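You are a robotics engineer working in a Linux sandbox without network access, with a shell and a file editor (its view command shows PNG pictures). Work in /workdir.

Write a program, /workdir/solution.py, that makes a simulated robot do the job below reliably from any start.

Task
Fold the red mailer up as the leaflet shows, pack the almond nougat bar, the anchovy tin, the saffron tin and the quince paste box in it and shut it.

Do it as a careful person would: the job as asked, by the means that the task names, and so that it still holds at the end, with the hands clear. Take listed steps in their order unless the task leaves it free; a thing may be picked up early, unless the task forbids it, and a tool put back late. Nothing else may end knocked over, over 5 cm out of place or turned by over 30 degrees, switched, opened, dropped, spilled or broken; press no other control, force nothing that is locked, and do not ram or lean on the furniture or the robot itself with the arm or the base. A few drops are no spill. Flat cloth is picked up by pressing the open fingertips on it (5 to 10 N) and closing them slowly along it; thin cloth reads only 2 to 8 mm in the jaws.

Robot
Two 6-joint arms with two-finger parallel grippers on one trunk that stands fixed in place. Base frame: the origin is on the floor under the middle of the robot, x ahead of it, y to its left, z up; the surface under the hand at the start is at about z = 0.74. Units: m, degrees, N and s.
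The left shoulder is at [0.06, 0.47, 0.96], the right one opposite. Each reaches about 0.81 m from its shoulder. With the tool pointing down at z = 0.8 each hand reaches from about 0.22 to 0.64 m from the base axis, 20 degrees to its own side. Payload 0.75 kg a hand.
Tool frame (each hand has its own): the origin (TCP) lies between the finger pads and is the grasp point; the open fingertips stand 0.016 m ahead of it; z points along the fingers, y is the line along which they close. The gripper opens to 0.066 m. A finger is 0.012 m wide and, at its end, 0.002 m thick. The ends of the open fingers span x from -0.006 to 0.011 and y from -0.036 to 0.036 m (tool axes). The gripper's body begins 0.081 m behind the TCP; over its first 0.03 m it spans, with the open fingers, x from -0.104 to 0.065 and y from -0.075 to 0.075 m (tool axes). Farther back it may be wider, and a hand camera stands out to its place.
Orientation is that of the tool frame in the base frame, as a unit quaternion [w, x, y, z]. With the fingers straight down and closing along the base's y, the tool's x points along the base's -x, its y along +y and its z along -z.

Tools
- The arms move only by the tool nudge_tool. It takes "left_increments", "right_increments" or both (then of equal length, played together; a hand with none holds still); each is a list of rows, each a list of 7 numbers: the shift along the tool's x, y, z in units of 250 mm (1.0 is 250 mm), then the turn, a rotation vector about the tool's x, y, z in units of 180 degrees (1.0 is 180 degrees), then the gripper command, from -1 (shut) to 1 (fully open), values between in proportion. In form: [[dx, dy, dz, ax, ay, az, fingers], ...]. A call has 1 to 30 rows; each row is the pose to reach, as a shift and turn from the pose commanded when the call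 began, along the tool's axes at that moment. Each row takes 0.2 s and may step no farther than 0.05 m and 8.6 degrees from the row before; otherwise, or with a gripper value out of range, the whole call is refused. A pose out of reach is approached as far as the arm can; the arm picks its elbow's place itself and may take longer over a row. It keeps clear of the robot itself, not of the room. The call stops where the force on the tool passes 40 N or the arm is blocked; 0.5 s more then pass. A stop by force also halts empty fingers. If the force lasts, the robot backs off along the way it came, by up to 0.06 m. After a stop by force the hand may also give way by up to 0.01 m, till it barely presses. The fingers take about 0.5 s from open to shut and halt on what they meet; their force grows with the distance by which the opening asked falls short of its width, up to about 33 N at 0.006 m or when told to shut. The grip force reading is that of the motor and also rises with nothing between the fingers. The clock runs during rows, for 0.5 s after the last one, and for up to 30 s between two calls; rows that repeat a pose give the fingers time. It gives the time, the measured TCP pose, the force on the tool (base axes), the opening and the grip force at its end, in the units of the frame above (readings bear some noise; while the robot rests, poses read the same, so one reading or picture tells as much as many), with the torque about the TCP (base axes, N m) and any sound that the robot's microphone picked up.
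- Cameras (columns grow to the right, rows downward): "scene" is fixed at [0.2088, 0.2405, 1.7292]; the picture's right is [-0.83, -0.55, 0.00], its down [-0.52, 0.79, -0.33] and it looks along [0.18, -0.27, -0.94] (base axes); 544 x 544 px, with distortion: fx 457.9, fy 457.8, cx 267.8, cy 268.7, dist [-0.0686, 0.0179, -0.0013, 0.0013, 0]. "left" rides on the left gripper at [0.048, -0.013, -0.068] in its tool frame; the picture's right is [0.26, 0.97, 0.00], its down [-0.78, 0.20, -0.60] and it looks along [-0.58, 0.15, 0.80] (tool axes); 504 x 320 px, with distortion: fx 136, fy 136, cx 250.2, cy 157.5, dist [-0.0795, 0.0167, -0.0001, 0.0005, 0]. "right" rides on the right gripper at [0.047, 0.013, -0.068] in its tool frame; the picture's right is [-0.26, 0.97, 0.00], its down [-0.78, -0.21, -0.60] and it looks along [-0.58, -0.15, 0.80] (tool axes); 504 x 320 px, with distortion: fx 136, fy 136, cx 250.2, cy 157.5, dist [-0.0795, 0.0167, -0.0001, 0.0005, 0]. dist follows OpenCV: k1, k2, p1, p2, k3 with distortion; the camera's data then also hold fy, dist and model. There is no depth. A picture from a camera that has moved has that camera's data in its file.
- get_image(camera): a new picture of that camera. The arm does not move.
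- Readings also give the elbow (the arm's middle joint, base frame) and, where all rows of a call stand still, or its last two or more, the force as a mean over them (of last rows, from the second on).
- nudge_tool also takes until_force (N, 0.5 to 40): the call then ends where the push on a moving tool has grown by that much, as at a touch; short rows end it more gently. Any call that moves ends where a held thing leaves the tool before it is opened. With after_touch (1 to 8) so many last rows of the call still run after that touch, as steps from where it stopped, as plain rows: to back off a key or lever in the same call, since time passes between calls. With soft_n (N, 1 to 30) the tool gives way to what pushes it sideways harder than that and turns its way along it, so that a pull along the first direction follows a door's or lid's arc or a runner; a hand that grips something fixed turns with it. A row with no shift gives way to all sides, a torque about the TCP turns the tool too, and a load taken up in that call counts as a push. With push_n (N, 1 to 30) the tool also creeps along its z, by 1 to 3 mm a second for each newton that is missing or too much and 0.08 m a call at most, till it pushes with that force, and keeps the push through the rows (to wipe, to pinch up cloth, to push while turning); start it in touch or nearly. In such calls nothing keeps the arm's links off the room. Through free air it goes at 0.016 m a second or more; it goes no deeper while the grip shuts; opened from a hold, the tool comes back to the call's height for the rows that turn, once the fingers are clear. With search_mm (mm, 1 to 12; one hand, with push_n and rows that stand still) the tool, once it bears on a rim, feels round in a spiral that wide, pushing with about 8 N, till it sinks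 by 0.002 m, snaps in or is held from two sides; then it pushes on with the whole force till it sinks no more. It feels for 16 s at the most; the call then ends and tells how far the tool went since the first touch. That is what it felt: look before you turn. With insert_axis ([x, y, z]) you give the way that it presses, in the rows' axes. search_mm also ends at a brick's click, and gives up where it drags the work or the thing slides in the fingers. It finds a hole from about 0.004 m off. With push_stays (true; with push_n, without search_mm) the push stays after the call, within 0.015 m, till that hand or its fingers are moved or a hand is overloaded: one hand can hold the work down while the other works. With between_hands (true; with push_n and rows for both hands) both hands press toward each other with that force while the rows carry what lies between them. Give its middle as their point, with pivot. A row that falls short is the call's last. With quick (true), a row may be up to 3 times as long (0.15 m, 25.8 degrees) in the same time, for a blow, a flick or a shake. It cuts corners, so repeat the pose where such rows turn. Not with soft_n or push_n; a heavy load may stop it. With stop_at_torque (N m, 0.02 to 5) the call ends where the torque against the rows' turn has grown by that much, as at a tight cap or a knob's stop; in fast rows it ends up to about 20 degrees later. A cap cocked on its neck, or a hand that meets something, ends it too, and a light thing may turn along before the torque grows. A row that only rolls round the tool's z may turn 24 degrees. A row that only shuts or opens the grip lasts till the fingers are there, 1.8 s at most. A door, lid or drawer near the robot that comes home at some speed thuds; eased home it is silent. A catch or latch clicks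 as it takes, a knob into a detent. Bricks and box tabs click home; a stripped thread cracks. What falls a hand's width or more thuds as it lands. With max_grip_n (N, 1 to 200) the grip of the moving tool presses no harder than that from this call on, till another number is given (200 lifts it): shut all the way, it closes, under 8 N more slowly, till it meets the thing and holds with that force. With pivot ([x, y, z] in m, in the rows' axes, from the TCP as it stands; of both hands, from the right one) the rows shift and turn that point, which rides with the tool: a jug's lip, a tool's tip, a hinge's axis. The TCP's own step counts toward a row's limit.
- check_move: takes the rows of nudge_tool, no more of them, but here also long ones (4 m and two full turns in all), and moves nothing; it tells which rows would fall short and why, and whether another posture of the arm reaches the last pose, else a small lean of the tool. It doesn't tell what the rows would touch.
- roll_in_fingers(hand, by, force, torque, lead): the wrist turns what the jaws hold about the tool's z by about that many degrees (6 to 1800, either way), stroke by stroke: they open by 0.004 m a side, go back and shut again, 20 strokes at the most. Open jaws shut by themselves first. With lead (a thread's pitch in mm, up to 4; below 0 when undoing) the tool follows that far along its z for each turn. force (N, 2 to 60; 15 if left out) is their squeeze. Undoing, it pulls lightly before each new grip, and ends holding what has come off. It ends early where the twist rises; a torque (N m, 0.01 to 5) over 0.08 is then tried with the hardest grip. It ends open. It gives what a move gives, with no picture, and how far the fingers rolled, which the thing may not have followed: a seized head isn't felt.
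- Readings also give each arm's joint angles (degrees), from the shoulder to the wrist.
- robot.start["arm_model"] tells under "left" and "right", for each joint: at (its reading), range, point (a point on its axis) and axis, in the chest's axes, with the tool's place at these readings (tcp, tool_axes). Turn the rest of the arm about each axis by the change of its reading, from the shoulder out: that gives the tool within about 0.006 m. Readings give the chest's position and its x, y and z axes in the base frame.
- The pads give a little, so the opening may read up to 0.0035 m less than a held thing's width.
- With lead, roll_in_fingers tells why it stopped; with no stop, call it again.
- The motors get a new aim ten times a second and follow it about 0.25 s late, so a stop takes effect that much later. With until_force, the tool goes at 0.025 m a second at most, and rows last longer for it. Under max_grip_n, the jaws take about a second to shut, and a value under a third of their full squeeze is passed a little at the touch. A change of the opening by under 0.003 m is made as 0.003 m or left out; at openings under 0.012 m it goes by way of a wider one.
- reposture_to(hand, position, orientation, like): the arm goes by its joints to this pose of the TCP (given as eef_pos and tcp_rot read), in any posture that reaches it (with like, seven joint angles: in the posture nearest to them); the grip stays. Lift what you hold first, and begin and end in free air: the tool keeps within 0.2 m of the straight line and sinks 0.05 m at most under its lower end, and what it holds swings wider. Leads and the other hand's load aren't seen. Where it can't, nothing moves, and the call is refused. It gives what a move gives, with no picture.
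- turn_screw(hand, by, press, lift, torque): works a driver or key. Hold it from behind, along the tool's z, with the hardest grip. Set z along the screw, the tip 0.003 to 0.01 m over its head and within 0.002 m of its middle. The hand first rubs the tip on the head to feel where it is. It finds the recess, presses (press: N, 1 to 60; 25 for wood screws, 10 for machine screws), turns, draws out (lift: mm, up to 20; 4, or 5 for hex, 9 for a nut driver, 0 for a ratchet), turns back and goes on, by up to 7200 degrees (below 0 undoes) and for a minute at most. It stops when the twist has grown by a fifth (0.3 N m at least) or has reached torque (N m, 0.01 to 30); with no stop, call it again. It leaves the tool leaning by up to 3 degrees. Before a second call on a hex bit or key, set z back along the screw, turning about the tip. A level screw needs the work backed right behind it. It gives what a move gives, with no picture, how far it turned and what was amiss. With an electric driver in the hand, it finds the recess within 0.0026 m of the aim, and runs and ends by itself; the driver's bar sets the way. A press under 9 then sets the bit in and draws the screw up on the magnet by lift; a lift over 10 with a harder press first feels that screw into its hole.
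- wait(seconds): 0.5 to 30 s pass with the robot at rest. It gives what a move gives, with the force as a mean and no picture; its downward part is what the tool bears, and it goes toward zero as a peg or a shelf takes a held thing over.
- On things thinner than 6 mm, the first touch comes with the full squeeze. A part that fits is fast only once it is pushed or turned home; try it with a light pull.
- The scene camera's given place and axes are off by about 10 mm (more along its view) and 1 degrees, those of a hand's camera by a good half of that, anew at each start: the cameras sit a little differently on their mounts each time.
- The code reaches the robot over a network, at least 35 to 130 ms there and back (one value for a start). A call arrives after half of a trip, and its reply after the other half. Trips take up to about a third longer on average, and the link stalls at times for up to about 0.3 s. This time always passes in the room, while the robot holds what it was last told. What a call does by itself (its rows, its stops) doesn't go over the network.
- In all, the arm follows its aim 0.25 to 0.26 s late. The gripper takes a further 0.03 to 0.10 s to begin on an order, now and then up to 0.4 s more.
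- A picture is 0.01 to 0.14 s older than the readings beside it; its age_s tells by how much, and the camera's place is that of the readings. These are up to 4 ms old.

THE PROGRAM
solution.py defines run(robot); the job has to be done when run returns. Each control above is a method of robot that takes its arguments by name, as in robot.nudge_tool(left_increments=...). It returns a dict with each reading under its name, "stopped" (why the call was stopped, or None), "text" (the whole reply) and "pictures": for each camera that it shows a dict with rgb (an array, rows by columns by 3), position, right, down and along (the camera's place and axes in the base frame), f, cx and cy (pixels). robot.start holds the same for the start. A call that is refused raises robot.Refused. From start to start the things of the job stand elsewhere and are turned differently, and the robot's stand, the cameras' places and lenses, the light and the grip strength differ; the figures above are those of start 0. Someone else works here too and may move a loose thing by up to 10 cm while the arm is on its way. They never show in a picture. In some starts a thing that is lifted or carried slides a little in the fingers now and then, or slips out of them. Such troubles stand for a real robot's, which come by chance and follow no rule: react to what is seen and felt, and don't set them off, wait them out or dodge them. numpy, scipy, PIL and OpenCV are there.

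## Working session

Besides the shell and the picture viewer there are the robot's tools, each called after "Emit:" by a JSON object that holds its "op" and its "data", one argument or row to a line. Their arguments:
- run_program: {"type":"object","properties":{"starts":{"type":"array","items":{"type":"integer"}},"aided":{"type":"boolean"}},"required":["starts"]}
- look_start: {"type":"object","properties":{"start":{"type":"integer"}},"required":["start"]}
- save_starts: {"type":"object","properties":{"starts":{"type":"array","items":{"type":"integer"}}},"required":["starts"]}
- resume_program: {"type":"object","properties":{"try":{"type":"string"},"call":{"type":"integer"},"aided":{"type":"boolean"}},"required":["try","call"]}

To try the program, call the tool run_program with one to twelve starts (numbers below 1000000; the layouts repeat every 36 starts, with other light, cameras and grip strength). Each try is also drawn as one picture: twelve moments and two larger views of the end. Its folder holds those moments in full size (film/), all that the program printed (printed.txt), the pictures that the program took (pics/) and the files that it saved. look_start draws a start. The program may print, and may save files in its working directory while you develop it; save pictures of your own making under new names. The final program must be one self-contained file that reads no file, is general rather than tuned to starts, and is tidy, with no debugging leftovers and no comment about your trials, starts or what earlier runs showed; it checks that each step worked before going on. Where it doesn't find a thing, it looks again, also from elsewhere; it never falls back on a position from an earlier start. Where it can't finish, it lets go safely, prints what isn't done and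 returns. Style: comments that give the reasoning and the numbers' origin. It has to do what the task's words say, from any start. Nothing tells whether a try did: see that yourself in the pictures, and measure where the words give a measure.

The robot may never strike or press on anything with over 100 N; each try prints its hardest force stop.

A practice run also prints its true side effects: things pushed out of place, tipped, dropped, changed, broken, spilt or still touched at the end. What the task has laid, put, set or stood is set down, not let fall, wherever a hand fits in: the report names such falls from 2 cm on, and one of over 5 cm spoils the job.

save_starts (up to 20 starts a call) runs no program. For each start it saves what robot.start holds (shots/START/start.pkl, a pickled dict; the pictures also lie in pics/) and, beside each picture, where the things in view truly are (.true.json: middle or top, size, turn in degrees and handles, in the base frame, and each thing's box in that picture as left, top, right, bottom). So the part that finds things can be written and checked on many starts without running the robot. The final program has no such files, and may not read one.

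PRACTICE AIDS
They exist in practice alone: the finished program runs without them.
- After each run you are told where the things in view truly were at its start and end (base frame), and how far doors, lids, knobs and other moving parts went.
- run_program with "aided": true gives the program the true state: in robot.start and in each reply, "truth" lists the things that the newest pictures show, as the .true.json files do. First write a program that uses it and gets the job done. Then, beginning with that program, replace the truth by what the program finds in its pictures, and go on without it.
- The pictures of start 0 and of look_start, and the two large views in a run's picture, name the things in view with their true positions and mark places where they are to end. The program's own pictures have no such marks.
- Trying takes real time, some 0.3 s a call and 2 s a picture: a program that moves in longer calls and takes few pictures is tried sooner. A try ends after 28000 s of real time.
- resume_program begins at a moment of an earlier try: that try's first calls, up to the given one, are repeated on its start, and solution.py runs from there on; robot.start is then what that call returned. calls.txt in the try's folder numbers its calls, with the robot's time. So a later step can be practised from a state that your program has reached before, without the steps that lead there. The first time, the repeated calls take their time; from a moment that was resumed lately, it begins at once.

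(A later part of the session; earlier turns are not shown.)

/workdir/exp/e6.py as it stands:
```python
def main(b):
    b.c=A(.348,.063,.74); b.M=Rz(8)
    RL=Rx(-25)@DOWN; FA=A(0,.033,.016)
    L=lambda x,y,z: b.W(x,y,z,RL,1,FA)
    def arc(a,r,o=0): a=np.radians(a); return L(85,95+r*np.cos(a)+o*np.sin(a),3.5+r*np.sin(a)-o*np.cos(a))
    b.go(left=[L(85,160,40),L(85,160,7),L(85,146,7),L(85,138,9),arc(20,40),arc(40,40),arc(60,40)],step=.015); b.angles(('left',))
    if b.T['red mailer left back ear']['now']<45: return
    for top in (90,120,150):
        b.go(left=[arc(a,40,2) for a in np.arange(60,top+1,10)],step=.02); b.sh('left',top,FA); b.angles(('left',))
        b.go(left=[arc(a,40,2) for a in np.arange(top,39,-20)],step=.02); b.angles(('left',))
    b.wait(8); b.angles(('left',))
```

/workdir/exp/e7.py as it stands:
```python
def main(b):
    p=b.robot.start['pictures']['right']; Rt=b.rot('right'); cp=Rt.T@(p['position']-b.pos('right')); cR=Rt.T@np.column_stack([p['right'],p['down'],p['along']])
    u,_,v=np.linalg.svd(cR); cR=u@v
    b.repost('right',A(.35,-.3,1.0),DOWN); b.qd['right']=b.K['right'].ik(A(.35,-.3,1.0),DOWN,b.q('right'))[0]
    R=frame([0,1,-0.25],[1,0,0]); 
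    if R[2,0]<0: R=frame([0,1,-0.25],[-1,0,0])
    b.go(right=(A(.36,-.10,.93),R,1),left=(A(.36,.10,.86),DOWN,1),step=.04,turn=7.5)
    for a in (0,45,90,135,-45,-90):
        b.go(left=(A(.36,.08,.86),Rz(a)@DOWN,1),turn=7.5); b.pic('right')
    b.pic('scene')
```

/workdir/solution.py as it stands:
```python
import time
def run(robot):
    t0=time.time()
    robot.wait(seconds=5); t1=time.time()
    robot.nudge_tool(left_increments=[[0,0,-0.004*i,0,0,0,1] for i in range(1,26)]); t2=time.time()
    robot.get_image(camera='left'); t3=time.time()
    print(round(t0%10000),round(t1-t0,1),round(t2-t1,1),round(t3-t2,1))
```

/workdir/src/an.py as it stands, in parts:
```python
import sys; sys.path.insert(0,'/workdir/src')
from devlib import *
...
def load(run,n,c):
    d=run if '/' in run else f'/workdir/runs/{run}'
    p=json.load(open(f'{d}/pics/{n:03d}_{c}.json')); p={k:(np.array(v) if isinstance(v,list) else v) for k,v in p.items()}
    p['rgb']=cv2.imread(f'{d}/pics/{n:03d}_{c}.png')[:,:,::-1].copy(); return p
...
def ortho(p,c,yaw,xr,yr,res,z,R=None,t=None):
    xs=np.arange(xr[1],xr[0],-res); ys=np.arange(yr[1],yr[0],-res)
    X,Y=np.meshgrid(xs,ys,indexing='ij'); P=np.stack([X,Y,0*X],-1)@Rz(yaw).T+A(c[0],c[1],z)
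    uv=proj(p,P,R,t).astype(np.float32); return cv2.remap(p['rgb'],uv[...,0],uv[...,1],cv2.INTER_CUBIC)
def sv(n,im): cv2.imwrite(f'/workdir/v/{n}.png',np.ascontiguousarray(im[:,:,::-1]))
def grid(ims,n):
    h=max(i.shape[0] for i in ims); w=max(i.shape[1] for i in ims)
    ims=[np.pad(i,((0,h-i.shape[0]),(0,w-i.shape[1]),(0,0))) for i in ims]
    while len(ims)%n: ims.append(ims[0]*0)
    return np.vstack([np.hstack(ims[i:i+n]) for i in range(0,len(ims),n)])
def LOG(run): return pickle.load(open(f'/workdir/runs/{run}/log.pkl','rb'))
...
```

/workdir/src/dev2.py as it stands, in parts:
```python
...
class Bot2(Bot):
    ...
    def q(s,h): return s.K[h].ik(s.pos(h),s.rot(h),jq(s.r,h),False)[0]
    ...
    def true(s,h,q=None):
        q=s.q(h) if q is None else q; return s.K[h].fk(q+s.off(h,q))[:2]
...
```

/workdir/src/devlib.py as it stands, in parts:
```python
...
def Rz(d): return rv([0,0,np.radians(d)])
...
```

```bash
cd /workdir && cat > /tmp/o.py <<'E'
import sys; sys.path.insert(0,'/workdir/src')
from an import *
ims=[];rows=[]
for s in range(36):
    S=pickle.load(open(f'/workdir/shots/{s}/start.pkl','rb')); p=S['pictures']['scene']
    p={k:(np.array(v) if isinstance(v,list) else v) for k,v in p.items()}
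    res=.006
    im=ortho(p,(0,0),0,(0.0,.9),(-.6,.8),res,.74).copy()
    px=lambda x,y:(int((.8-y)/res),int((.9-x)/res))
    cv2.line(im,px(0,.47),px(.9,.47),(0,255,255),1); cv2.line(im,px(.25,-.6),px(.25,.8),(0,255,255),1)
    cv2.putText(im,str(s),(2,12),0,.45,(255,255,0),1); ims.append(im)
    T={}
    for c in('scene','left','right'):
        for t in json.load(open(f'/workdir/shots/{s}/pics/000_{c}.true.json'))['things']: T[t['name']]=t
    m=T.get('red mailer'); t=T.get('black treats tray')
    if m and t:
        c=np.array([[a*.095,b*.145,0] for a,b in((1,1),(1,-1),(-1,-1),(-1,1))])@Rz(t['yaw']).T+t['centre']
        P=np.vstack([c[i]+(c[(i+1)%4]-c[i])*u for i in range(4) for u in np.linspace(0,1,30)])
        f=lambda x0,w:max([q[1] for q in P if abs(q[0]-x0)<w]+[-9])
        rows.append((s,*m['centre'],m['yaw']+90,P[:,1].max(),f(m['centre'][0],.06)+.223,f(.37,.06)+.223))
sv('a',grid(ims,6))
np.set_printoptions(precision=3)
print(np.array(sorted(rows,key=lambda r:r[2])))
E
python3 /tmp/o.py
```

```text
[[  3.      0.293   0.052   0.741  10.     -0.134  -8.777   0.004]
 [  5.      0.344   0.061   0.741  10.     -0.163   0.06    0.06 ]
 [ 19.      0.347   0.118   0.741  -4.     -0.132   0.049   0.062]
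 [ 21.      0.29    0.141   0.741 -13.     -0.069   0.146   0.154]
 [ 25.      0.262   0.141   0.741   4.     -0.127   0.096   0.079]
 [ 27.      0.251   0.144   0.741  12.     -0.081   0.142   0.124]
 [  0.      0.35    0.148   0.741  10.     -0.119   0.104   0.104]
 [ 12.      0.252   0.15    0.741   2.     -0.088   0.135   0.104]
 [ 20.      0.342   0.151   0.741  15.     -0.164   0.056   0.057]
 [  7.      0.253   0.152   0.741  -1.     -0.116   0.104   0.106]
 [  9.      0.349   0.161   0.741 -12.     -0.086   0.129   0.13 ]
 [ 14.      0.292   0.162   0.741 -12.     -0.119   0.083   0.096]
 [ 11.      0.299   0.164   0.741   7.     -0.119   0.059   0.095]
 [ 16.      0.344   0.172   0.741  15.     -0.085   0.128   0.138]
 [  2.      0.304   0.177   0.741  -8.     -0.07    0.153   0.153]
 [ 34.      0.302   0.18    0.741   9.     -0.056   0.11    0.142]
 [  4.      0.296   0.181   0.741   8.     -0.033   0.059   0.124]
 [ 32.      0.405   0.19    0.741   9.     -0.081   0.142   0.114]
 [ 30.      0.359   0.191   0.741   6.     -0.023   0.056   0.072]
 [  1.      0.35    0.197   0.741 -10.     -0.094   0.129   0.129]
 [ 33.      0.3     0.201   0.741   1.     -0.035   0.175   0.188]
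 [ 28.      0.361   0.202   0.741  -3.     -0.076   0.104   0.107]
 [ 26.      0.303   0.205   0.741  -3.     -0.092   0.112   0.118]
 [  8.      0.314   0.217   0.741  -2.     -0.047   0.055   0.092]
 [ 10.      0.341   0.226   0.741   5.      0.02    0.153   0.173]
 [ 23.      0.304   0.226   0.741  -1.     -0.123   0.096   0.097]
 [ 13.      0.406   0.235   0.741   8.     -0.023   0.2     0.118]
 [ 24.      0.247   0.242   0.741  10.     -0.114   0.109   0.108]
 [  6.      0.29    0.251   0.741  10.      0.037   0.249   0.26 ]
 [ 17.      0.345   0.259   0.741  -1.     -0.126   0.096   0.095]
 [ 31.      0.41    0.284   0.741   1.      0.023   0.246   0.246]
 [ 29.      0.297   0.303   0.741 -12.      0.029   0.231   0.247]
 [ 35.      0.391   0.304   0.741   1.     -0.043   0.18    0.18 ]]
```

View /workdir/v/a.png

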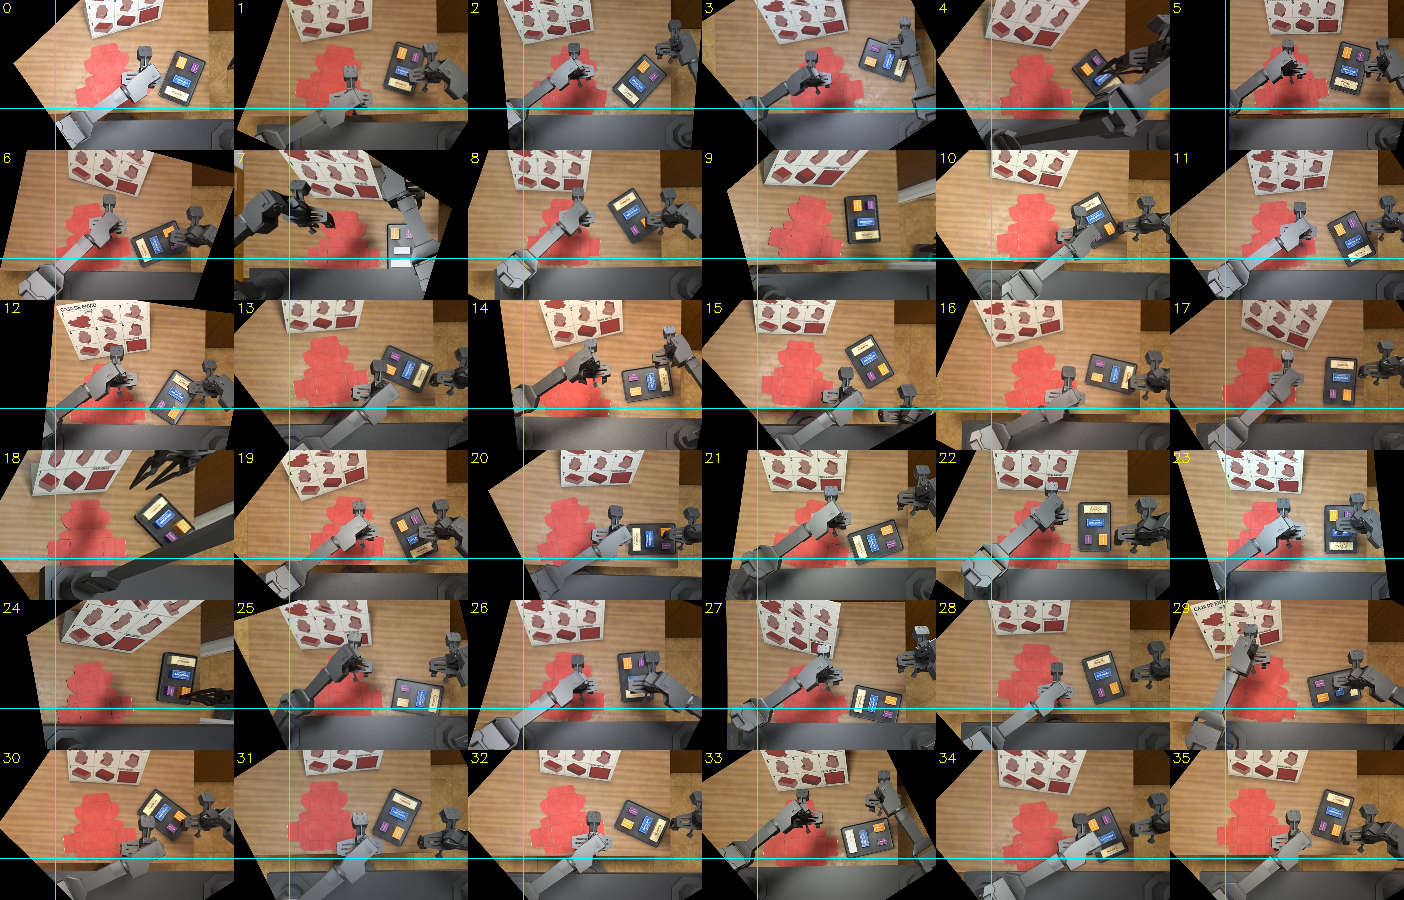

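```bash
cd /workdir
python3 - <<'E'
import sys; sys.path.insert(0,'/workdir/src')
from an import *
L=LOG('010_start5'); print([(e['n'],list(e['pics'])) for e in L if e['pics']])
ims=[e['pics'][c]['rgb'] for e in L[1:] for c in e['pics'] if c!='scene']
L2=LOG('011_start5'); ims2=[e['pics'][c]['rgb'] for e in L2[1:] for c in e['pics'] if c!='scene']
sv('a',grid([cv2.resize(i,None,fx=1.5,fy=1.5,interpolation=cv2.INTER_CUBIC) for i in [ims[0],ims[-1],ims2[0],ims2[2]]],2))
E
```

```text
[(19, ['left']), (21, ['left']), (23, ['left']), (25, ['left']), (27, ['left']), (29, ['left']), (31, ['left']), (33, ['left']), (35, ['left'])]
```

View /workdir/v/a.png

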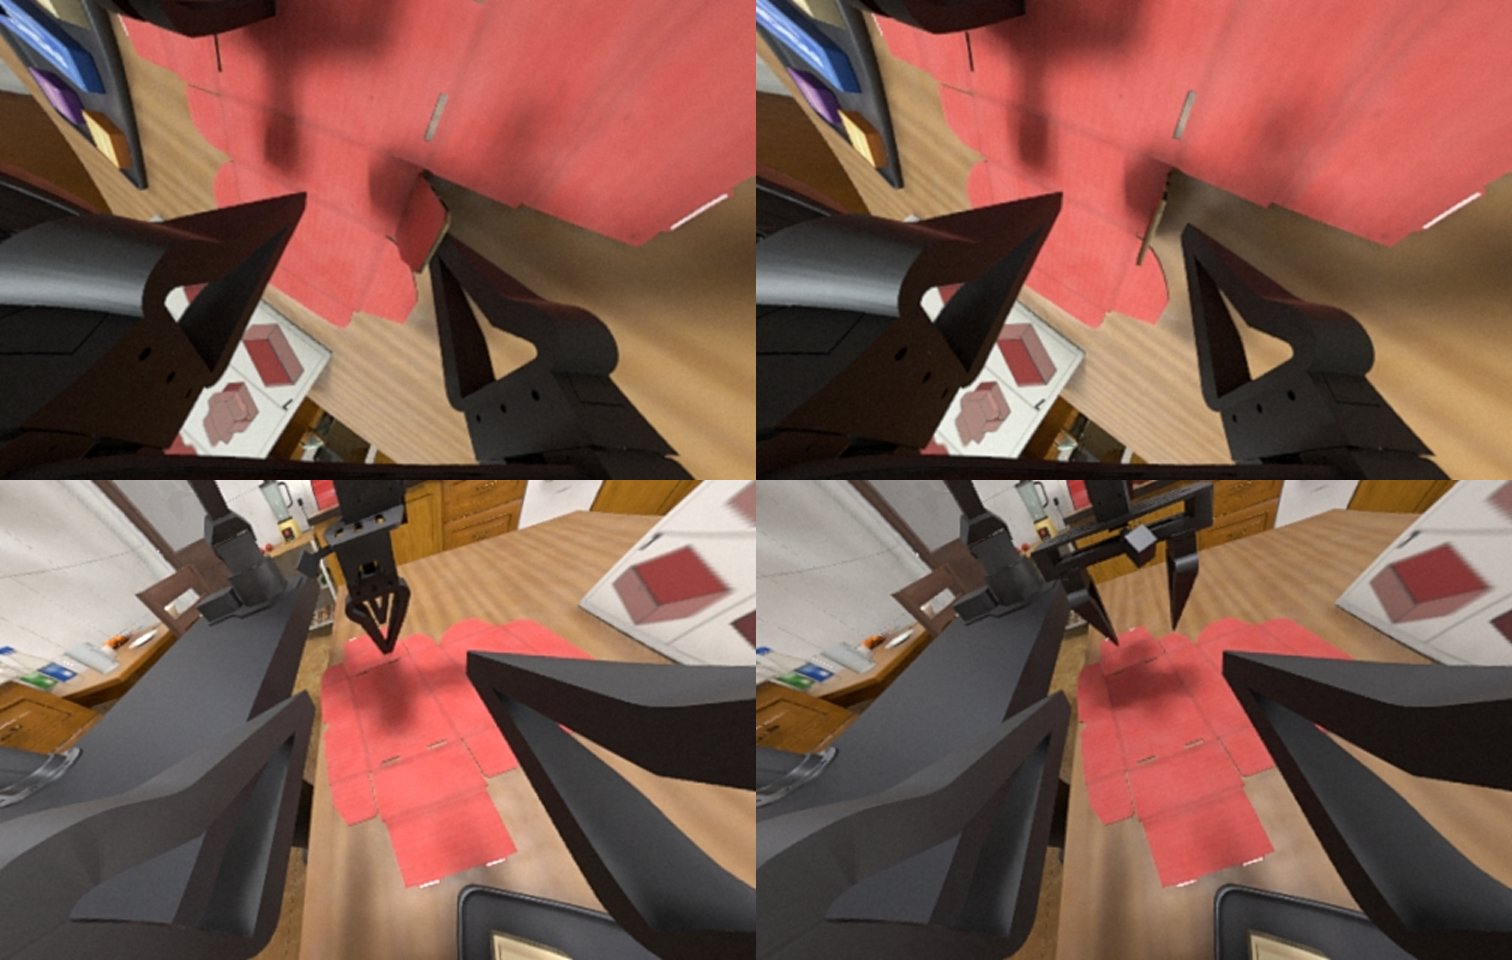

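```bash
mkdir -p /workdir/p && cd /workdir && cat > p/10_math.py <<'E'
import cv2
import numpy as np
from scipy import ndimage

TABLE = 0.74        # height of the table top (m), from the task sheet
CARD = 0.0026       # thickness of the mailer's board
MM = 0.001
X, Y, Z = np.eye(3)


class Failed(Exception):
    """A step that could not be made to work."""


def vec(*parts):
    return np.array(parts, float)


def unit(v):
    return np.asarray(v, float) / np.linalg.norm(v)


def rotation(v):
    """Matrix of a rotation vector (radians)."""
    return cv2.Rodrigues(np.asarray(v, float))[0]


def rotvec(R):
    return cv2.Rodrigues(np.ascontiguousarray(R))[0].ravel()


def about(axis, degrees):
    return rotation(unit(axis) * np.radians(degrees))


def squared_up(R):
    """The rotation nearest to a matrix of rounded readings."""
    u, _, v = np.linalg.svd(R)
    return u @ v


def from_quat(q):
    w, v = q[0], np.asarray(q[1:], float)
    return rotation(unit(v) * 2 * np.arctan2(np.linalg.norm(v), w))


def to_quat(R):
    v = rotvec(R)
    half = np.linalg.norm(v) / 2
    return [float(np.cos(half)), *map(float, unit(v) * np.sin(half))]


def tool_frame(fingers, closing):
    """Tool orientation from the way the fingers point and (roughly) the line they close along."""
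    z = unit(fingers)
    y = unit(closing - z * (z @ closing))
    return np.column_stack([np.cross(y, z), y, z])


def cosd(a):
    return np.cos(np.radians(a))


def sind(a):
    return np.sin(np.radians(a))
E
cat > p/20_arm.py <<'E'


# ---------------------------------------------------------------- arms

JOINTS = [0, 1, 3, 4, 5, 6]     # the readings list a seventh joint that never turns
TIP = vec(0.0025, 0, 0.016)     # middle of the shut fingertips, tool axes


class Arm:
    """Kinematics of one arm, and the errors of its readings.

    `errors` holds 6 joint zero offsets, 3 gains of sag under gravity, and the shift and
    turn of the hand camera on its mount."""

    def __init__(self, start, name):
        model, chest = start["arm_model"][name], np.array(start["chest position"])
        self.name = name
        self.zero = np.radians(np.array(model["at"])[JOINTS])
        self.limits = np.radians(np.array(model["range"])[JOINTS])
        self.points = np.array(model["point"])[JOINTS] + chest
        self.axes = np.array([unit(model["axis"][i]) for i in JOINTS])
        self.tcp = np.array(model["tcp"]) + chest
        self.tool = squared_up(np.array(model["tool_axes"]).T)
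        self.shoulder = self.points[1]
        self.errors = np.zeros(15)
        self.aim = self.joints(start)       # the readings that the arm is meant to have
        self.way = np.zeros(6)              # which way each joint last turned, -1 to 1
        self.commanded = self.read(start)   # the pose that nudge_tool's rows start from
        self.fingers = 1.0

    def read(self, reply):
        return np.array(reply[self.name + "_eef_pos"]), from_quat(reply[self.name + "_tcp_rot"])

    def chain(self, q):
        """TCP position and orientation, and a point and the axis of each joint."""
        R, t, points, axes = np.eye(3), np.zeros(3), [], []
        for point, axis, angle in zip(self.points, self.axes, q - self.zero):
            points.append(R @ point + t)
            axes.append(R @ axis)
            R = R @ rotation(axis * angle)
            t = points[-1] - R @ point
        return R @ self.tcp + t, R @ self.tool, np.array(points), np.array(axes)

    def solve(self, p, R, q):
        """Joint angles near q that give this pose, or None."""
        for _ in range(80):
            at, turned, points, axes = self.chain(q)
            miss = np.r_[p - at, 0.3 * rotvec(R @ turned.T)]
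            if np.linalg.norm(miss) < 2e-5:
                return q
            J = np.vstack([np.cross(axes, at - points).T, 0.3 * axes.T])
            step = J.T @ np.linalg.solve(J @ J.T + 1e-6 * np.eye(6), miss)
            q = q + step * min(1, 0.3 / np.abs(step).max())
        return None

    def joints(self, reply):
        """Joint angles, refined by the TCP reading, which has more digits."""
        q = np.radians(np.array(reply[self.name + "_joint angles"])[JOINTS])
        refined = self.solve(*self.read(reply), q)
        return q if refined is None else refined

    def slack(self, q, errors=None):
        """True joint angles less the read ones."""
        e = self.errors if errors is None else errors
        p, _, points, axes = self.chain(q)
        lever = lambda i, mass: -np.cross(axes[i], mass - points[i])[2]
        return e[:6] + vec(0, e[6] * (lever(1, (points[2] + points[4] + p) / 3) - 0.3),
                           e[7] * (lever(2, (points[4] + p) / 2) - 0.25), 0, e[8] * lever(4, p), 0)

    def pose(self, q, errors=None):
        """True TCP pose at these joint readings."""
        return self.chain(q + self.slack(q, errors))[:2]

    def reach(self, p, R, q):
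        """Joint readings near q at which the TCP truly has this pose, or None."""
        for _ in range(2):
            slack = self.slack(q)
            q = self.solve(p, R, q + slack)
            if q is None:
                return None
            q = q - slack
        inside = (q > self.limits[:, 0] + 0.02) & (q < self.limits[:, 1] - 0.025)
        return q if inside.all() else None

    def natural(self, p, tilt, roll=0.0, lean=0.0):
        """Orientation with the fingers tilted away from the shoulder, as reaches farthest."""
        out = unit((p - self.shoulder) * vec(1, 1, 0))
        side = np.cross(Z, out)
        return about(out, lean) @ tool_frame(out * sind(tilt) - Z * cosd(tilt), side) @ about(Z, roll)
E
cat > p/30_move.py <<'E'


class Mover:
    """Moves the hands through true poses, making up for the errors of the readings and for
    the joints' friction."""

    def __init__(self, robot):
        self.robot, self.reply = robot, robot.start
        self.left, self.right = Arm(robot.start, "left"), Arm(robot.start, "right")
        self.lag = {arm: np.radians(vec(0.3, 0.65, 0.5, 0.3, 0.2, 0.4)) for arm in (self.left, self.right)}
        self.droop = {arm: np.radians(vec(0, 0, -0.2, -0.2, 0, 0)) for arm in (self.left, self.right)}

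    def where(self, arm):
        """True TCP pose, from the last readings."""
        return arm.pose(arm.joints(self.reply))

    def jump(self, arm, p, R, like):
        """Go by the joints, through free air. It also tells the pose that is commanded."""
        q = arm.reach(p, R, np.radians(like))
        if q is None:
            raise Failed(f"the {arm.name} hand can't reach {p.round(3)}")
        p, R = arm.chain(q)[:2]
        self.reply = self.robot.reposture_to(hand=arm.name, position=[float(v) for v in p], orientation=to_quat(R),
                                             like=[float(v) for v in np.insert(np.degrees(q), 2, 0)])
        arm.way, arm.aim, arm.commanded = np.zeros(6), q, (p, R)

    def go(self, paths, step=0.04, turn=7.5, hold=1, **options):
        """Play way points (position, orientation, fingers; None keeps) for one hand or both.

        Returns False if the robot stopped on the way."""
        now = {arm: (*arm.pose(arm.aim), arm.fingers) for arm in paths}
        rows = {arm: [] for arm in paths}
        state = {arm: (arm.aim, arm.way) for arm in paths}
        for i in range(max(map(len, paths.values()))):
            goal = {arm: [old if new is None else new for old, new in zip(now[arm], path[min(i, len(path) - 1)])]
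                    for arm, path in paths.items()}
            swing = {arm: rotvec(now[arm][1].T @ goal[arm][1]) for arm in paths}
            count = int(np.ceil(max(0.5, *(max(np.linalg.norm(goal[arm][0] - now[arm][0]) / step,
                                               np.degrees(np.linalg.norm(swing[arm])) / turn) for arm in paths))))
            for arm in paths:
                (p, R, _), (q, way) = now[arm], state[arm]
                for part in np.arange(1, count + 1) / count:
                    at = p + (goal[arm][0] - p) * part
                    new = arm.reach(at, R @ rotation(swing[arm] * part), q)
                    if new is None:
                        raise Failed(f"the {arm.name} hand can't reach {at.round(3)}")
                    q, way = new, np.clip(way + (new - q) / np.radians(0.08), -1, 1)
                    rows[arm].append((q + self.lag[arm] * way + self.droop[arm], goal[arm][2]))
                state[arm] = q, way
            now = goal
        for arm in paths:
            arm.aim, arm.way = state[arm]
        return self.play({arm: part + part[-1:] * hold for arm, part in rows.items()}, **options)

    def play(self, rows, **options):
        """Send rows of (joint command, fingers), split up to keep within nudge_tool's limits."""
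        poses = {arm: [] for arm in rows}
        last = {arm: arm.commanded for arm in rows}
        for i in range(len(next(iter(rows.values())))):
            new = {arm: arm.chain(rows[arm][i][0])[:2] for arm in rows}
            swing = {arm: rotvec(last[arm][1].T @ new[arm][1]) for arm in rows}
            count = 1 + int(max(max(np.linalg.norm(new[arm][0] - last[arm][0]) / 0.049,
                                    np.degrees(np.linalg.norm(swing[arm])) / 8.5) for arm in rows))
            for arm in rows:
                p, R = last[arm]
                poses[arm] += [(p + (new[arm][0] - p) * part, R @ rotation(swing[arm] * part), rows[arm][i][1])
                               for part in np.arange(1, count + 1) / count]
            last = new
        while any(poses.values()):
            # A row's turn is a rotation vector from the call's start, so it has to stay under 180 degrees.
            count = 30
            while any(np.trace(arm.commanded[1].T @ R) < -0.85 for arm in rows for _, R, _ in poses[arm][:count]):
                count -= 1
            increments = {}
            for arm in rows:
                (p0, R0), sent, poses[arm] = arm.commanded, poses[arm][:count], poses[arm][count:]
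                increments[arm.name + "_increments"] = [
                    [float(v) for v in (*R0.T @ (p - p0) / 0.25, *rotvec(R0.T @ R) / np.pi, fingers)]
                    for p, R, fingers in sent]
                arm.commanded, arm.fingers = sent[-1][:2], sent[-1][2]
            self.reply = self.robot.nudge_tool(**increments, **options)
            if self.reply["stopped"] or "out of reach" in self.reply["text"]:
                for arm in rows:    # the robot now holds the pose where it stands
                    arm.commanded, arm.aim, arm.way = arm.read(self.reply), arm.joints(self.reply), np.zeros(6)
                return False
        return True
E
cat > src/dev.py <<'E'
import pickle, time, os, sys, traceback
np.set_printoptions(precision=4, suppress=True, linewidth=160)
class Spy:
    """logs every call; keeps the newest truth"""
    def __init__(s,robot):
        s.r=robot; s.start=robot.start; s.Refused=robot.Refused; s.log=[]; s.T={}; s.n=0; s.owner=None; s.seen={}
        s.note(robot.start,'start',{})
    def note(s,r,kind,kw):
        for t in r.get('truth') or []: s.T[t['name']]=t; s.seen[t['name']]=s.n
        s.log.append(dict(n=s.n,kind=kind,kw={k:v for k,v in kw.items() if 'incr' not in k},r={k:v for k,v in r.items() if k!='pictures'},T=dict(s.T),pics=r.get('pictures') or {},
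            state=None))
    def snap(s):
        if s.owner is not None:
            try: s.log[-1]['state']=pickle.dumps(s.owner.dev_state())
            except Exception as e: print('snap',e)
    def __getattr__(s,k):
        f=getattr(s.r,k)
        def g(**kw):
            s.snap(); r=f(**kw); s.n+=1; s.note(r,k,kw)
            if r.get('stopped'): print('STOP',s.n,r['stopped'][:60])
            elif 'out of reach' in r.get('text',''): print('REACH',s.n,[(a,b) for a,b in r.items() if 'reach' in a])
            return r
        return g
E
cat > mk.py <<'E'
#!/usr/bin/env python3
"""mk.py exp/x.py [RUN CALL]: dev solution = p/*.py + dev hooks + experiment;  mk.py final: p/*.py only"""
import sys,glob,pickle
src=''.join(open(f).read() for f in sorted(glob.glob('/workdir/p/*.py')))
if sys.argv[1]!='final':
    src+='\n'+open('/workdir/src/dev.py').read()+'\nRESUME=%r\n'%(sys.argv[2:],)+open('/workdir/src/dev3.py').read()+open(sys.argv[1]).read()
open('/workdir/solution.py','w').write(src)
E
cat > src/dev3.py <<'E'
def run(robot):
    spy=Spy(robot); t0=time.time()
    try: main(spy)
    except SystemExit: pass
    except Exception: print(traceback.format_exc()[-900:])
    finally:
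        spy.snap(); pickle.dump(spy.log,open('log.pkl','wb')); print('real',round(time.time()-t0))
E
cat > exp/c1.py <<'E'
def main(spy):
    b=Mover(spy); L,Rr=b.left,b.right
    for a in (L,Rr): b.lag[a]*=0; b.droop[a]*=0
    cm=[]
    def rec(a): spy.log[-1]['cm']=(a.name,a.aim.copy(),a.way.copy())
    m=spy.T['red mailer']; c=vec(m['centre'][0],m['centre'][1],TABLE)
    pr=vec(.33,-.33,1.0); pl=vec(.30,.42,1.0)
    b.jump(Rr,pr,Rr.natural(pr,0),np.degrees(Rr.aim)); p,R=L.pose(L.aim); b.jump(L,p,R,np.degrees(L.aim))
    PL=[(-.02,0,.2,0,-40,0),(-.02,.1,.12,10,0,20),(0,-.08,.12,25,-70,0),(.06,0,.10,0,40,0),(.08,.08,.11,-25,90,0),(0,.05,.09,35,0,0),(.0,0,.14,10,-90,-30),(.05,.12,.1,0,140,25),(.1,0,.16,20,-150,0),(-.03,-.03,.08,15,-45,10),(.03,.16,.09,-10,40,-30),(0,0,.07,0,0,0)]
    PR=[(0,-.2,.2,20,0,0),(0,-.12,.13,45,0,0),(.04,-.15,.12,35,70,0),(-.02,-.15,.13,40,-70,0),(.03,-.2,.10,15,20,25),(.05,-.25,.16,10,-30,-25),(0,-.1,.11,50,170,0),(.06,-.12,.14,40,110,-15),(0,-.22,.12,25,-120,0),(0,-.3,.2,25,0,0),(0,-.06,.09,55,0,0),(.02,-.18,.09,35,20,0)]
    for a,PP,park in ((L,PL,pl),(Rr,PR,pr)):
        for x,y,z,t,r,l in PP:
            p=c+vec(x,y,z); p[0]=max(p[0],.3)
            for dt in range(0,50,5):
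                R=a.natural(p,t+dt,r,l)
                try:
                    if abs(r)>80 or abs(np.degrees(a.aim[5]))>80: b.go({a:[(p+Z*.02,a.natural(p,t+dt,(r+np.degrees(a.aim[5]))/2,l),1),(p,R,1)]})
                    else: b.go({a:[(p,R,1)]})
                    break
                except Failed: pass
            else: print('skip',a.name,x,y); continue
            rec(a); spy.get_image(camera=a.name)
        b.go({a:[(park,a.natural(park,0),1)]}); rec(a)
    spy.get_image(camera='scene')
    for a,y,t in ((L,.03,0),(Rr,-.13,42)):
        p=c+vec(.01,y,CARD); p[0]=max(p[0],.3); R=a.natural(p,t)
        b.go({a:[(p+Z*.12,R,-1),(p-R@TIP+Z*.035,R,-1)]}); rec(a)
        b.go({a:[(p-R@TIP-Z*.025,R,-1)]},step=.003,until_force=8); spy.log[-1]['touch']=a.name
        spy.get_image(camera=a.name)
        park=pl if a is L else pr
        b.go({a:[(p+Z*.12,R,1),(park,a.natural(park,0),1)]})
E
python3 mk.py exp/c1.py && python3 -c "
import solution,pickle
S=pickle.load(open('shots/5/start.pkl','rb')); a=solution.Arm(S,'left'); import numpy as np; print(np.degrees(a.limits),np.degrees(a.aim),a.pose(a.aim),S['left_eef_pos']); print(a.natural(a.pose(a.aim)[0],0)); print(S['text'][:600]); print(S['pictures']['left'].keys())"
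```

```text
[[-175.  175.]
 [-104.   70.]
 [   2.  178.]
 [-175.  175.]
 [-105.  126.]
 [-175.  175.]] [55.4225 34.0695 48.7106  0.0467 98.6471 55.0449] (array([0.3493, 0.05  , 1.0133]), array([[-0.9999,  0.0061, -0.0139],
       [ 0.0059,  0.9998,  0.02  ],
       [ 0.0141,  0.02  , -0.9997]])) [0.3493, 0.05, 1.0133]
[[-0.5674  0.8234  0.    ]
 [ 0.8234  0.5674  0.    ]
 [ 0.      0.     -1.    ]]
time: 0.0
left_eef_pos: [0.3493, 0.05, 1.0133]
left_tcp_rot: [-0.007, 0.003, 1.0, 0.01]
left_wrist_force: [0.4, 0.3, 0.1]
left_wrist_torque: [-0.03, -0.05, 0.01]
left_grip_width: 0.0661
left_gripper_force: 0.1
left_joint angles: [55.4, 34.0, 0.0, 48.8, 0.1, 98.7, 55.1]
left_elbow: [0.1832, 0.2911, 1.175]
right_eef_pos: [0.3541, -0.359, 1.0106]
right_tcp_rot: [-0.008, -0.001, 1.0, -0.002]
right_wrist_force: [0.5, 0.4, -0.1]
right_wrist_torque: [-0.02, 0.0, -0.01]
right_grip_width: 0.0661
right_gripper_force: 0.1
right_joint angles: [20.6, -7.0, 0.0, 107.5, 0.2, 80.4, 20.4]
right_elbow: [0.0809,
dict_keys(['position', 'right', 'down', 'along', 'f', 'cx', 'cy', 'fy', 'dist', 'model', 'age_s', 'rgb'])
```

```bash
cd /workdir && cat > dry.py <<'E'
#!/usr/bin/env python3
"""dry.py START...: run solution.py on a kinematic stand-in (catches reach errors and typos)"""
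import sys,pickle,json,os,numpy as np
sys.path.insert(0,'/workdir'); import solution as S
class Fake:
    class Refused(Exception): pass
    def __init__(s,n):
        s.start=pickle.load(open(f'/workdir/shots/{n}/start.pkl','rb')); T={}
        for c in('scene','left','right'):
            for t in json.load(open(f'/workdir/shots/{n}/pics/000_{c}.true.json'))['things']: T[t['name']]=t
        s.start['truth']=list(T.values()); s.r=dict(s.start); s.r['stopped']=None; s.r['text']=''; s.A={h:S.Arm(s.start,h) for h in('left','right')}; s.t=0
    def put(s,h,p,R,q=None):
        a=s.A[h]; q=a.solve(p,R,a.aim if q is None else q); a.aim=q; a.commanded=(p,R)
        s.r=dict(s.r); s.r[h+'_eef_pos']=list(p); s.r[h+'_tcp_rot']=S.to_quat(R); s.r[h+'_joint angles']=list(np.insert(np.degrees(q),2,0)); s.r['time']=s.t
    def nudge_tool(s,**k):
        for h in s.A:
            rows=k.get(h+'_increments')
            if rows:
                p,R=s.A[h].commanded; assert len(rows)<=30
                for r in rows: r=np.array(r); s.put(h,p+R@r[:3]*.25,R@S.rotation(r[3:6]*np.pi))
                n=len(rows); s.r[h+'_grip_width']=.033*(r[6]+1)
        s.t+=.2*n+.6; return s.r
    def reposture_to(s,hand,position,orientation,like=None):
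        s.t+=2; s.put(hand,np.array(position),S.from_quat(orientation),np.radians(like)[S.JOINTS]); return s.r
    def get_image(s,camera): return dict(pictures={camera:s.start['pictures'][camera]})
    def wait(s,seconds): s.t+=seconds; return s.r
os.chdir('/tmp')
for n in sys.argv[1:]:
    f=Fake(int(n)); S.run(f); print('start',n,'sim time',round(f.t))
E
python3 dry.py 5 0 6 13 24 29 31 12
```

```text
skip left -0.03 -0.03
skip left 0.03 0.16
skip left 0 0
Traceback (most recent call last):
  File "/workdir/solution.py", line 269, in run
    try: main(spy)
         ~~~~^^^^^
  File "/workdir/solution.py", line 296, in main
    b.go({a:[(park,a.natural(park,0),1)]}); rec(a)
    ~~~~^^^^^^^^^^^^^^^^^^^^^^^^^^^^^^^^^^
  File "/workdir/solution.py", line 200, in go
    raise Failed(f"the {arm.name} hand can't reach {at.round(3)}")
solution.Failed: the left hand can't reach [0.436 0.082 0.906]

real 1
start 5 sim time 44
skip left 0.1 0
skip left 0.03 0.16
skip left 0 0
Traceback (most recent call last):
  File "/workdir/solution.py", line 269, in run
    try: main(spy)
         ~~~~^^^^^
  File "/workdir/solution.py", line 296, in main
    b.go({a:[(park,a.natural(park,0),1)]}); rec(a)
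    ~~~~^^^^^^^^^^^^^^^^^^^^^^^^^^^^^^^^^^
  File "/workdir/solution.py", line 200, in go
    raise Failed(f"the {arm.name} hand can't reach {at.round(3)}")
solution.Failed: the left hand can't reach [0.318 0.152 0.84 ]

real 0
start 0 sim time 41
skip left 0 0.05
skip left 0.1 0
skip left 0.03 0.16
skip left 0 0
Traceback (most recent call last):
  File "/workdir/solution.py", line 269, in run
    try: main(spy)
         ~~~~^^^^^
  File "/workdir/solution.py", line 296, in main
    b.go({a:[(park,a.natural(park,0),1)]}); rec(a)
    ~~~~^^^^^^^^^^^^^^^^^^^^^^^^^^^^^^^^^^
  File "/workdir/solution.py", line 200, in go
    raise Failed(f"the {arm.name} hand can't reach {at.round(3)}")
solution.Failed: the left hand can't reach [0.3   0.249 0.846]

real 1
start 6 sim time 37
skip left 0.1 0
skip left 0.03 0.16
skip left 0 0
Traceback (most recent call last):
  File "/workdir/solution.py", line 269, in run
    try: main(spy)
         ~~~~^^^^^
  File "/workdir/solution.py", line 296, in main
    b.go({a:[(park,a.natural(park,0),1)]}); rec(a)
    ~~~~^^^^^^^^^^^^^^^^^^^^^^^^^^^^^^^^^^
  File "/workdir/solution.py", line 200, in go
    raise Failed(f"the {arm.name} hand can't reach {at.round(3)}")
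solution.Failed: the left hand can't reach [0.366 0.232 0.842]

real 0
start 13 sim time 41
skip left 0 0.05
skip left 0.1 0
skip left 0.03 0.16
skip left 0 0
Traceback (most recent call last):
  File "/workdir/solution.py", line 269, in run
    try: main(spy)
         ~~~~^^^^^
  File "/workdir/solution.py", line 296, in main
    b.go({a:[(park,a.natural(park,0),1)]}); rec(a)
    ~~~~^^^^^^^^^^^^^^^^^^^^^^^^^^^^^^^^^^
  File "/workdir/solution.py", line 200, in go
    raise Failed(f"the {arm.name} hand can't reach {at.round(3)}")
solution.Failed: the left hand can't reach [0.3   0.242 0.846]

real 1
start 24 sim time 38
skip left 0 0.05
skip left 0.1 0
skip left 0.03 0.16
skip left 0 0
Traceback (most recent call last):
  File "/workdir/solution.py", line 269, in run
    try: main(spy)
         ~~~~^^^^^
  File "/workdir/solution.py", line 296, in main
    b.go({a:[(park,a.natural(park,0),1)]}); rec(a)
    ~~~~^^^^^^^^^^^^^^^^^^^^^^^^^^^^^^^^^^
  File "/workdir/solution.py", line 200, in go
    raise Failed(f"the {arm.name} hand can't reach {at.round(3)}")
solution.Failed: the left hand can't reach [0.3   0.298 0.85 ]

real 1
start 29 sim time 36
skip left 0.1 0
skip left 0.03 0.16
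skip left 0 0
Traceback (most recent call last):
  File "/workdir/solution.py", line 269, in run
    try: main(spy)
         ~~~~^^^^^
  File "/workdir/solution.py", line 296, in main
    b.go({a:[(park,a.natural(park,0),1)]}); rec(a)
    ~~~~^^^^^^^^^^^^^^^^^^^^^^^^^^^^^^^^^^
  File "/workdir/solution.py", line 200, in go
    raise Failed(f"the {arm.name} hand can't reach {at.round(3)}")
solution.Failed: the left hand can't reach [0.369 0.278 0.846]

real 0
start 31 sim time 41
skip left 0.1 0
skip left 0.03 0.16
skip left 0 0
Traceback (most recent call last):
  File "/workdir/solution.py", line 269, in run
    try: main(spy)
         ~~~~^^^^^
  File "/workdir/solution.py", line 296, in main
    b.go({a:[(park,a.natural(park,0),1)]}); rec(a)
    ~~~~^^^^^^^^^^^^^^^^^^^^^^^^^^^^^^^^^^
  File "/workdir/solution.py", line 200, in go
    raise Failed(f"the {arm.name} hand can't reach {at.round(3)}")
solution.Failed: the left hand can't reach [0.3   0.153 0.84 ]

real 0
start 12 sim time 41
```

```bash
cd /workdir && python3 - <<'E'
s=open('p/20_arm.py').read()
s=s.replace('''    def natural(self''','''    def posture(self, p, R):
        """Joint readings for this true pose with the elbow up and the wrist bent down, or None."""
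        wrist = p - 0.2 * R[:, 2] - self.shoulder
        q = np.radians(vec(0, 20, 70, 0, 70, 0))
        _, _, points, axes = self.chain(q)
        ahead = points[4] - self.shoulder
        q[0] = axes[0, 2] * (np.arctan2(wrist[1], wrist[0]) - np.arctan2(ahead[1], ahead[0]))
        seed = self.chain(q)[1]
        roll = np.arctan2(seed[:, 1] @ R[:, 0] - seed[:, 0] @ R[:, 1], seed[:, 0] @ R[:, 0] + seed[:, 1] @ R[:, 1])
        q[5] = roll * np.sign(axes[5] @ self.chain(np.radians(vec(0, 20, 70, 0, 70, 0)))[1][:, 2])
        q = self.solve(p, R, q)
        if q is None:
            return None
        if q[4] < 0 and abs(q[3]) > np.pi / 2:
            q = q * vec(1, 1, 1, 1, -1, 1) + vec(0, 0, 0, np.pi, 0, np.pi)
        return self.reach(p, R, (q + np.pi) % (2 * np.pi) - np.pi)

    def natural(self''')
open('p/20_arm.py','w').write(s)
s=open('p/30_move.py').read()
s=s.replace('''    def play(self''','''    def travel(self, goals):
        """Turn the joints evenly to a pose for each hand: for long ways through free air."""
        ends = {arm: arm.posture(p, R) for arm, (p, R, _) in goals.items()}
        for arm, q in ends.items():
            if q is None:
                raise Failed(f"the {arm.name} hand can't reach {goals[arm][0].round(3)}")
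        count = 1 + int(max((np.abs(q - arm.aim) / np.radians(vec(5, 5, 6, 7, 7, 7.5))).max() for arm, q in ends.items()))
        rows = {}
        for arm, q in ends.items():
            arm.way = np.clip(arm.way + (q - arm.aim) / np.radians(0.08), -1, 1)
            fingers = arm.fingers if goals[arm][2] is None else goals[arm][2]
            rows[arm] = [(arm.aim + (q - arm.aim) * min(1, i / count) + self.lag[arm] * arm.way + self.droop[arm], fingers)
                         for i in range(1, count + 2)]
            arm.aim = q
        return self.play(rows)

    def play(self''')
open('p/30_move.py','w').write(s)
s=open('exp/c1.py').read()
s=s.replace('''                    if abs(r)>80 or abs(np.degrees(a.aim[5]))>80: b.go({a:[(p+Z*.02,a.natural(p,t+dt,(r+np.degrees(a.aim[5]))/2,l),1),(p,R,1)]})
                    else: b.go({a:[(p,R,1)]})
''','''                    b.travel({a:(p,R,1)})
''').replace("b.go({a:[(park,a.natural(park,0),1)]}); rec(a)","b.travel({a:(park,a.natural(park,0),1)}); rec(a)").replace("(0,-.1,.11,50,170,0)","(0,-.1,.13,40,160,0)")
open('exp/c1.py','w').write(s)
E
python3 mk.py exp/c1.py; python3 dry.py 5 0 6 13 24 29 31 12 2>&1 | tail -30; python3 - <<'E'
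import pickle,numpy as np,sys
sys.path.insert(0,'/workdir'); import solution as S
L=pickle.load(open('/tmp/log.pkl','rb'))
for e in L:
    if 'cm' in e: print(e['cm'][0],np.degrees(e['cm'][1]).round(0),np.round(e['r'][e['cm'][0]+'_eef_pos'],2))
E
```

```text
real 0
start 5 sim time 133
real 0
start 0 sim time 132
real 0
start 6 sim time 128
real 0
start 13 sim time 132
real 0
start 24 sim time 132
real 0
start 29 sim time 131
skip right 0 -0.06
Traceback (most recent call last):
  File "/workdir/solution.py", line 302, in run
    try: main(spy)
         ~~~~^^^^^
  File "/workdir/solution.py", line 333, in main
    b.go({a:[(p-R@TIP-Z*.025,R,-1)]},step=.003,until_force=8); spy.log[-1]['touch']=a.name
    ~~~~^^^^^^^^^^^^^^^^^^^^^^^^^^^^^^^^^^^^^^^^^^^^^^^^^^^^^
  File "/workdir/solution.py", line 217, in go
    raise Failed(f"the {arm.name} hand can't reach {at.round(3)}")
solution.Failed: the right hand can't reach [0.416 0.146 0.748]

real 0
start 31 sim time 122
real 0
start 12 sim time 133
left [53. 11. 98.  0. 70. 40.] [0.3  0.15 0.94]
left [ 56.   5. 130. -32.  45.  34.] [0.3  0.25 0.86]
left [ 59.  18. 111.   0.  27.  70.] [0.3  0.07 0.86]
left [ 52.  22. 105.  -0.  54. -40.] [0.31 0.15 0.84]
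left [ 41.  29.  95.  -0.  82. -90.] [0.33 0.23 0.85]
left [ 48.   6. 143.   0.  -4.  -0.] [0.3  0.2  0.83]
left [ 38.  16. 111.  39.  57.  55.] [0.3  0.15 0.88]
left [  55.   12.  125.  -30.   54. -104.] [0.3  0.27 0.84]
left [ 48.  10. 112.   0.  38. 150.] [0.35 0.15 0.9 ]
left [ 61.  20. 114. -20.  33.  65.] [0.3  0.12 0.82]
left [ 17.  17. 123.  28.  63. -78.] [0.3  0.31 0.83]
left [ 53.  24. 108.   0.  48.  -0.] [0.3  0.15 0.81]
left [ 12. -20. 122.   0.  78.  -0.] [0.3  0.42 1.  ]
right [60. 15. 96. -0. 49. -0.] [ 0.3  -0.05  0.94]
right [ 64.  26. 104.  -0.   5.   0.] [0.3  0.03 0.87]
right [ 63.  24. 104.   0.  17.  70.] [ 0.3  -0.    0.86]
right [ 63.  22. 108.  -0.  10. -70.] [ 0.3  -0.    0.87]
right [ 50.  29.  97.  37.  49. -11.] [ 0.3  -0.05  0.84]
right [ 68.  19. 100. -31.  59.  -5.] [ 0.3 -0.1  0.9]
right [ 65.  29.  96.   0.  15. 160.] [0.3  0.05 0.87]
right [ 68.  27.  99. -46.  21. 148.] [0.31 0.03 0.88]
right [  59.   18.  111.   -0.   26. -120.] [ 0.3  -0.07  0.86]
right [ 53.  -2. 120.  -0.  37.  -0.] [ 0.3  -0.15  0.94]
right [ 67.  39.  96.   0. -10.  -0.] [0.3  0.09 0.83]
right [ 61.  24. 112.   0.   9.  20.] [ 0.3  -0.03  0.83]
right [ 27.  -9. 112.   0.  77.  -0.] [ 0.33 -0.33  1.  ]
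left [ 50.  23. 113.   0.  43.  -0.] [0.3  0.18 0.79]
right [ 64.  34. 108.   0.  -4.  -0.] [0.3  0.01 0.79]
```

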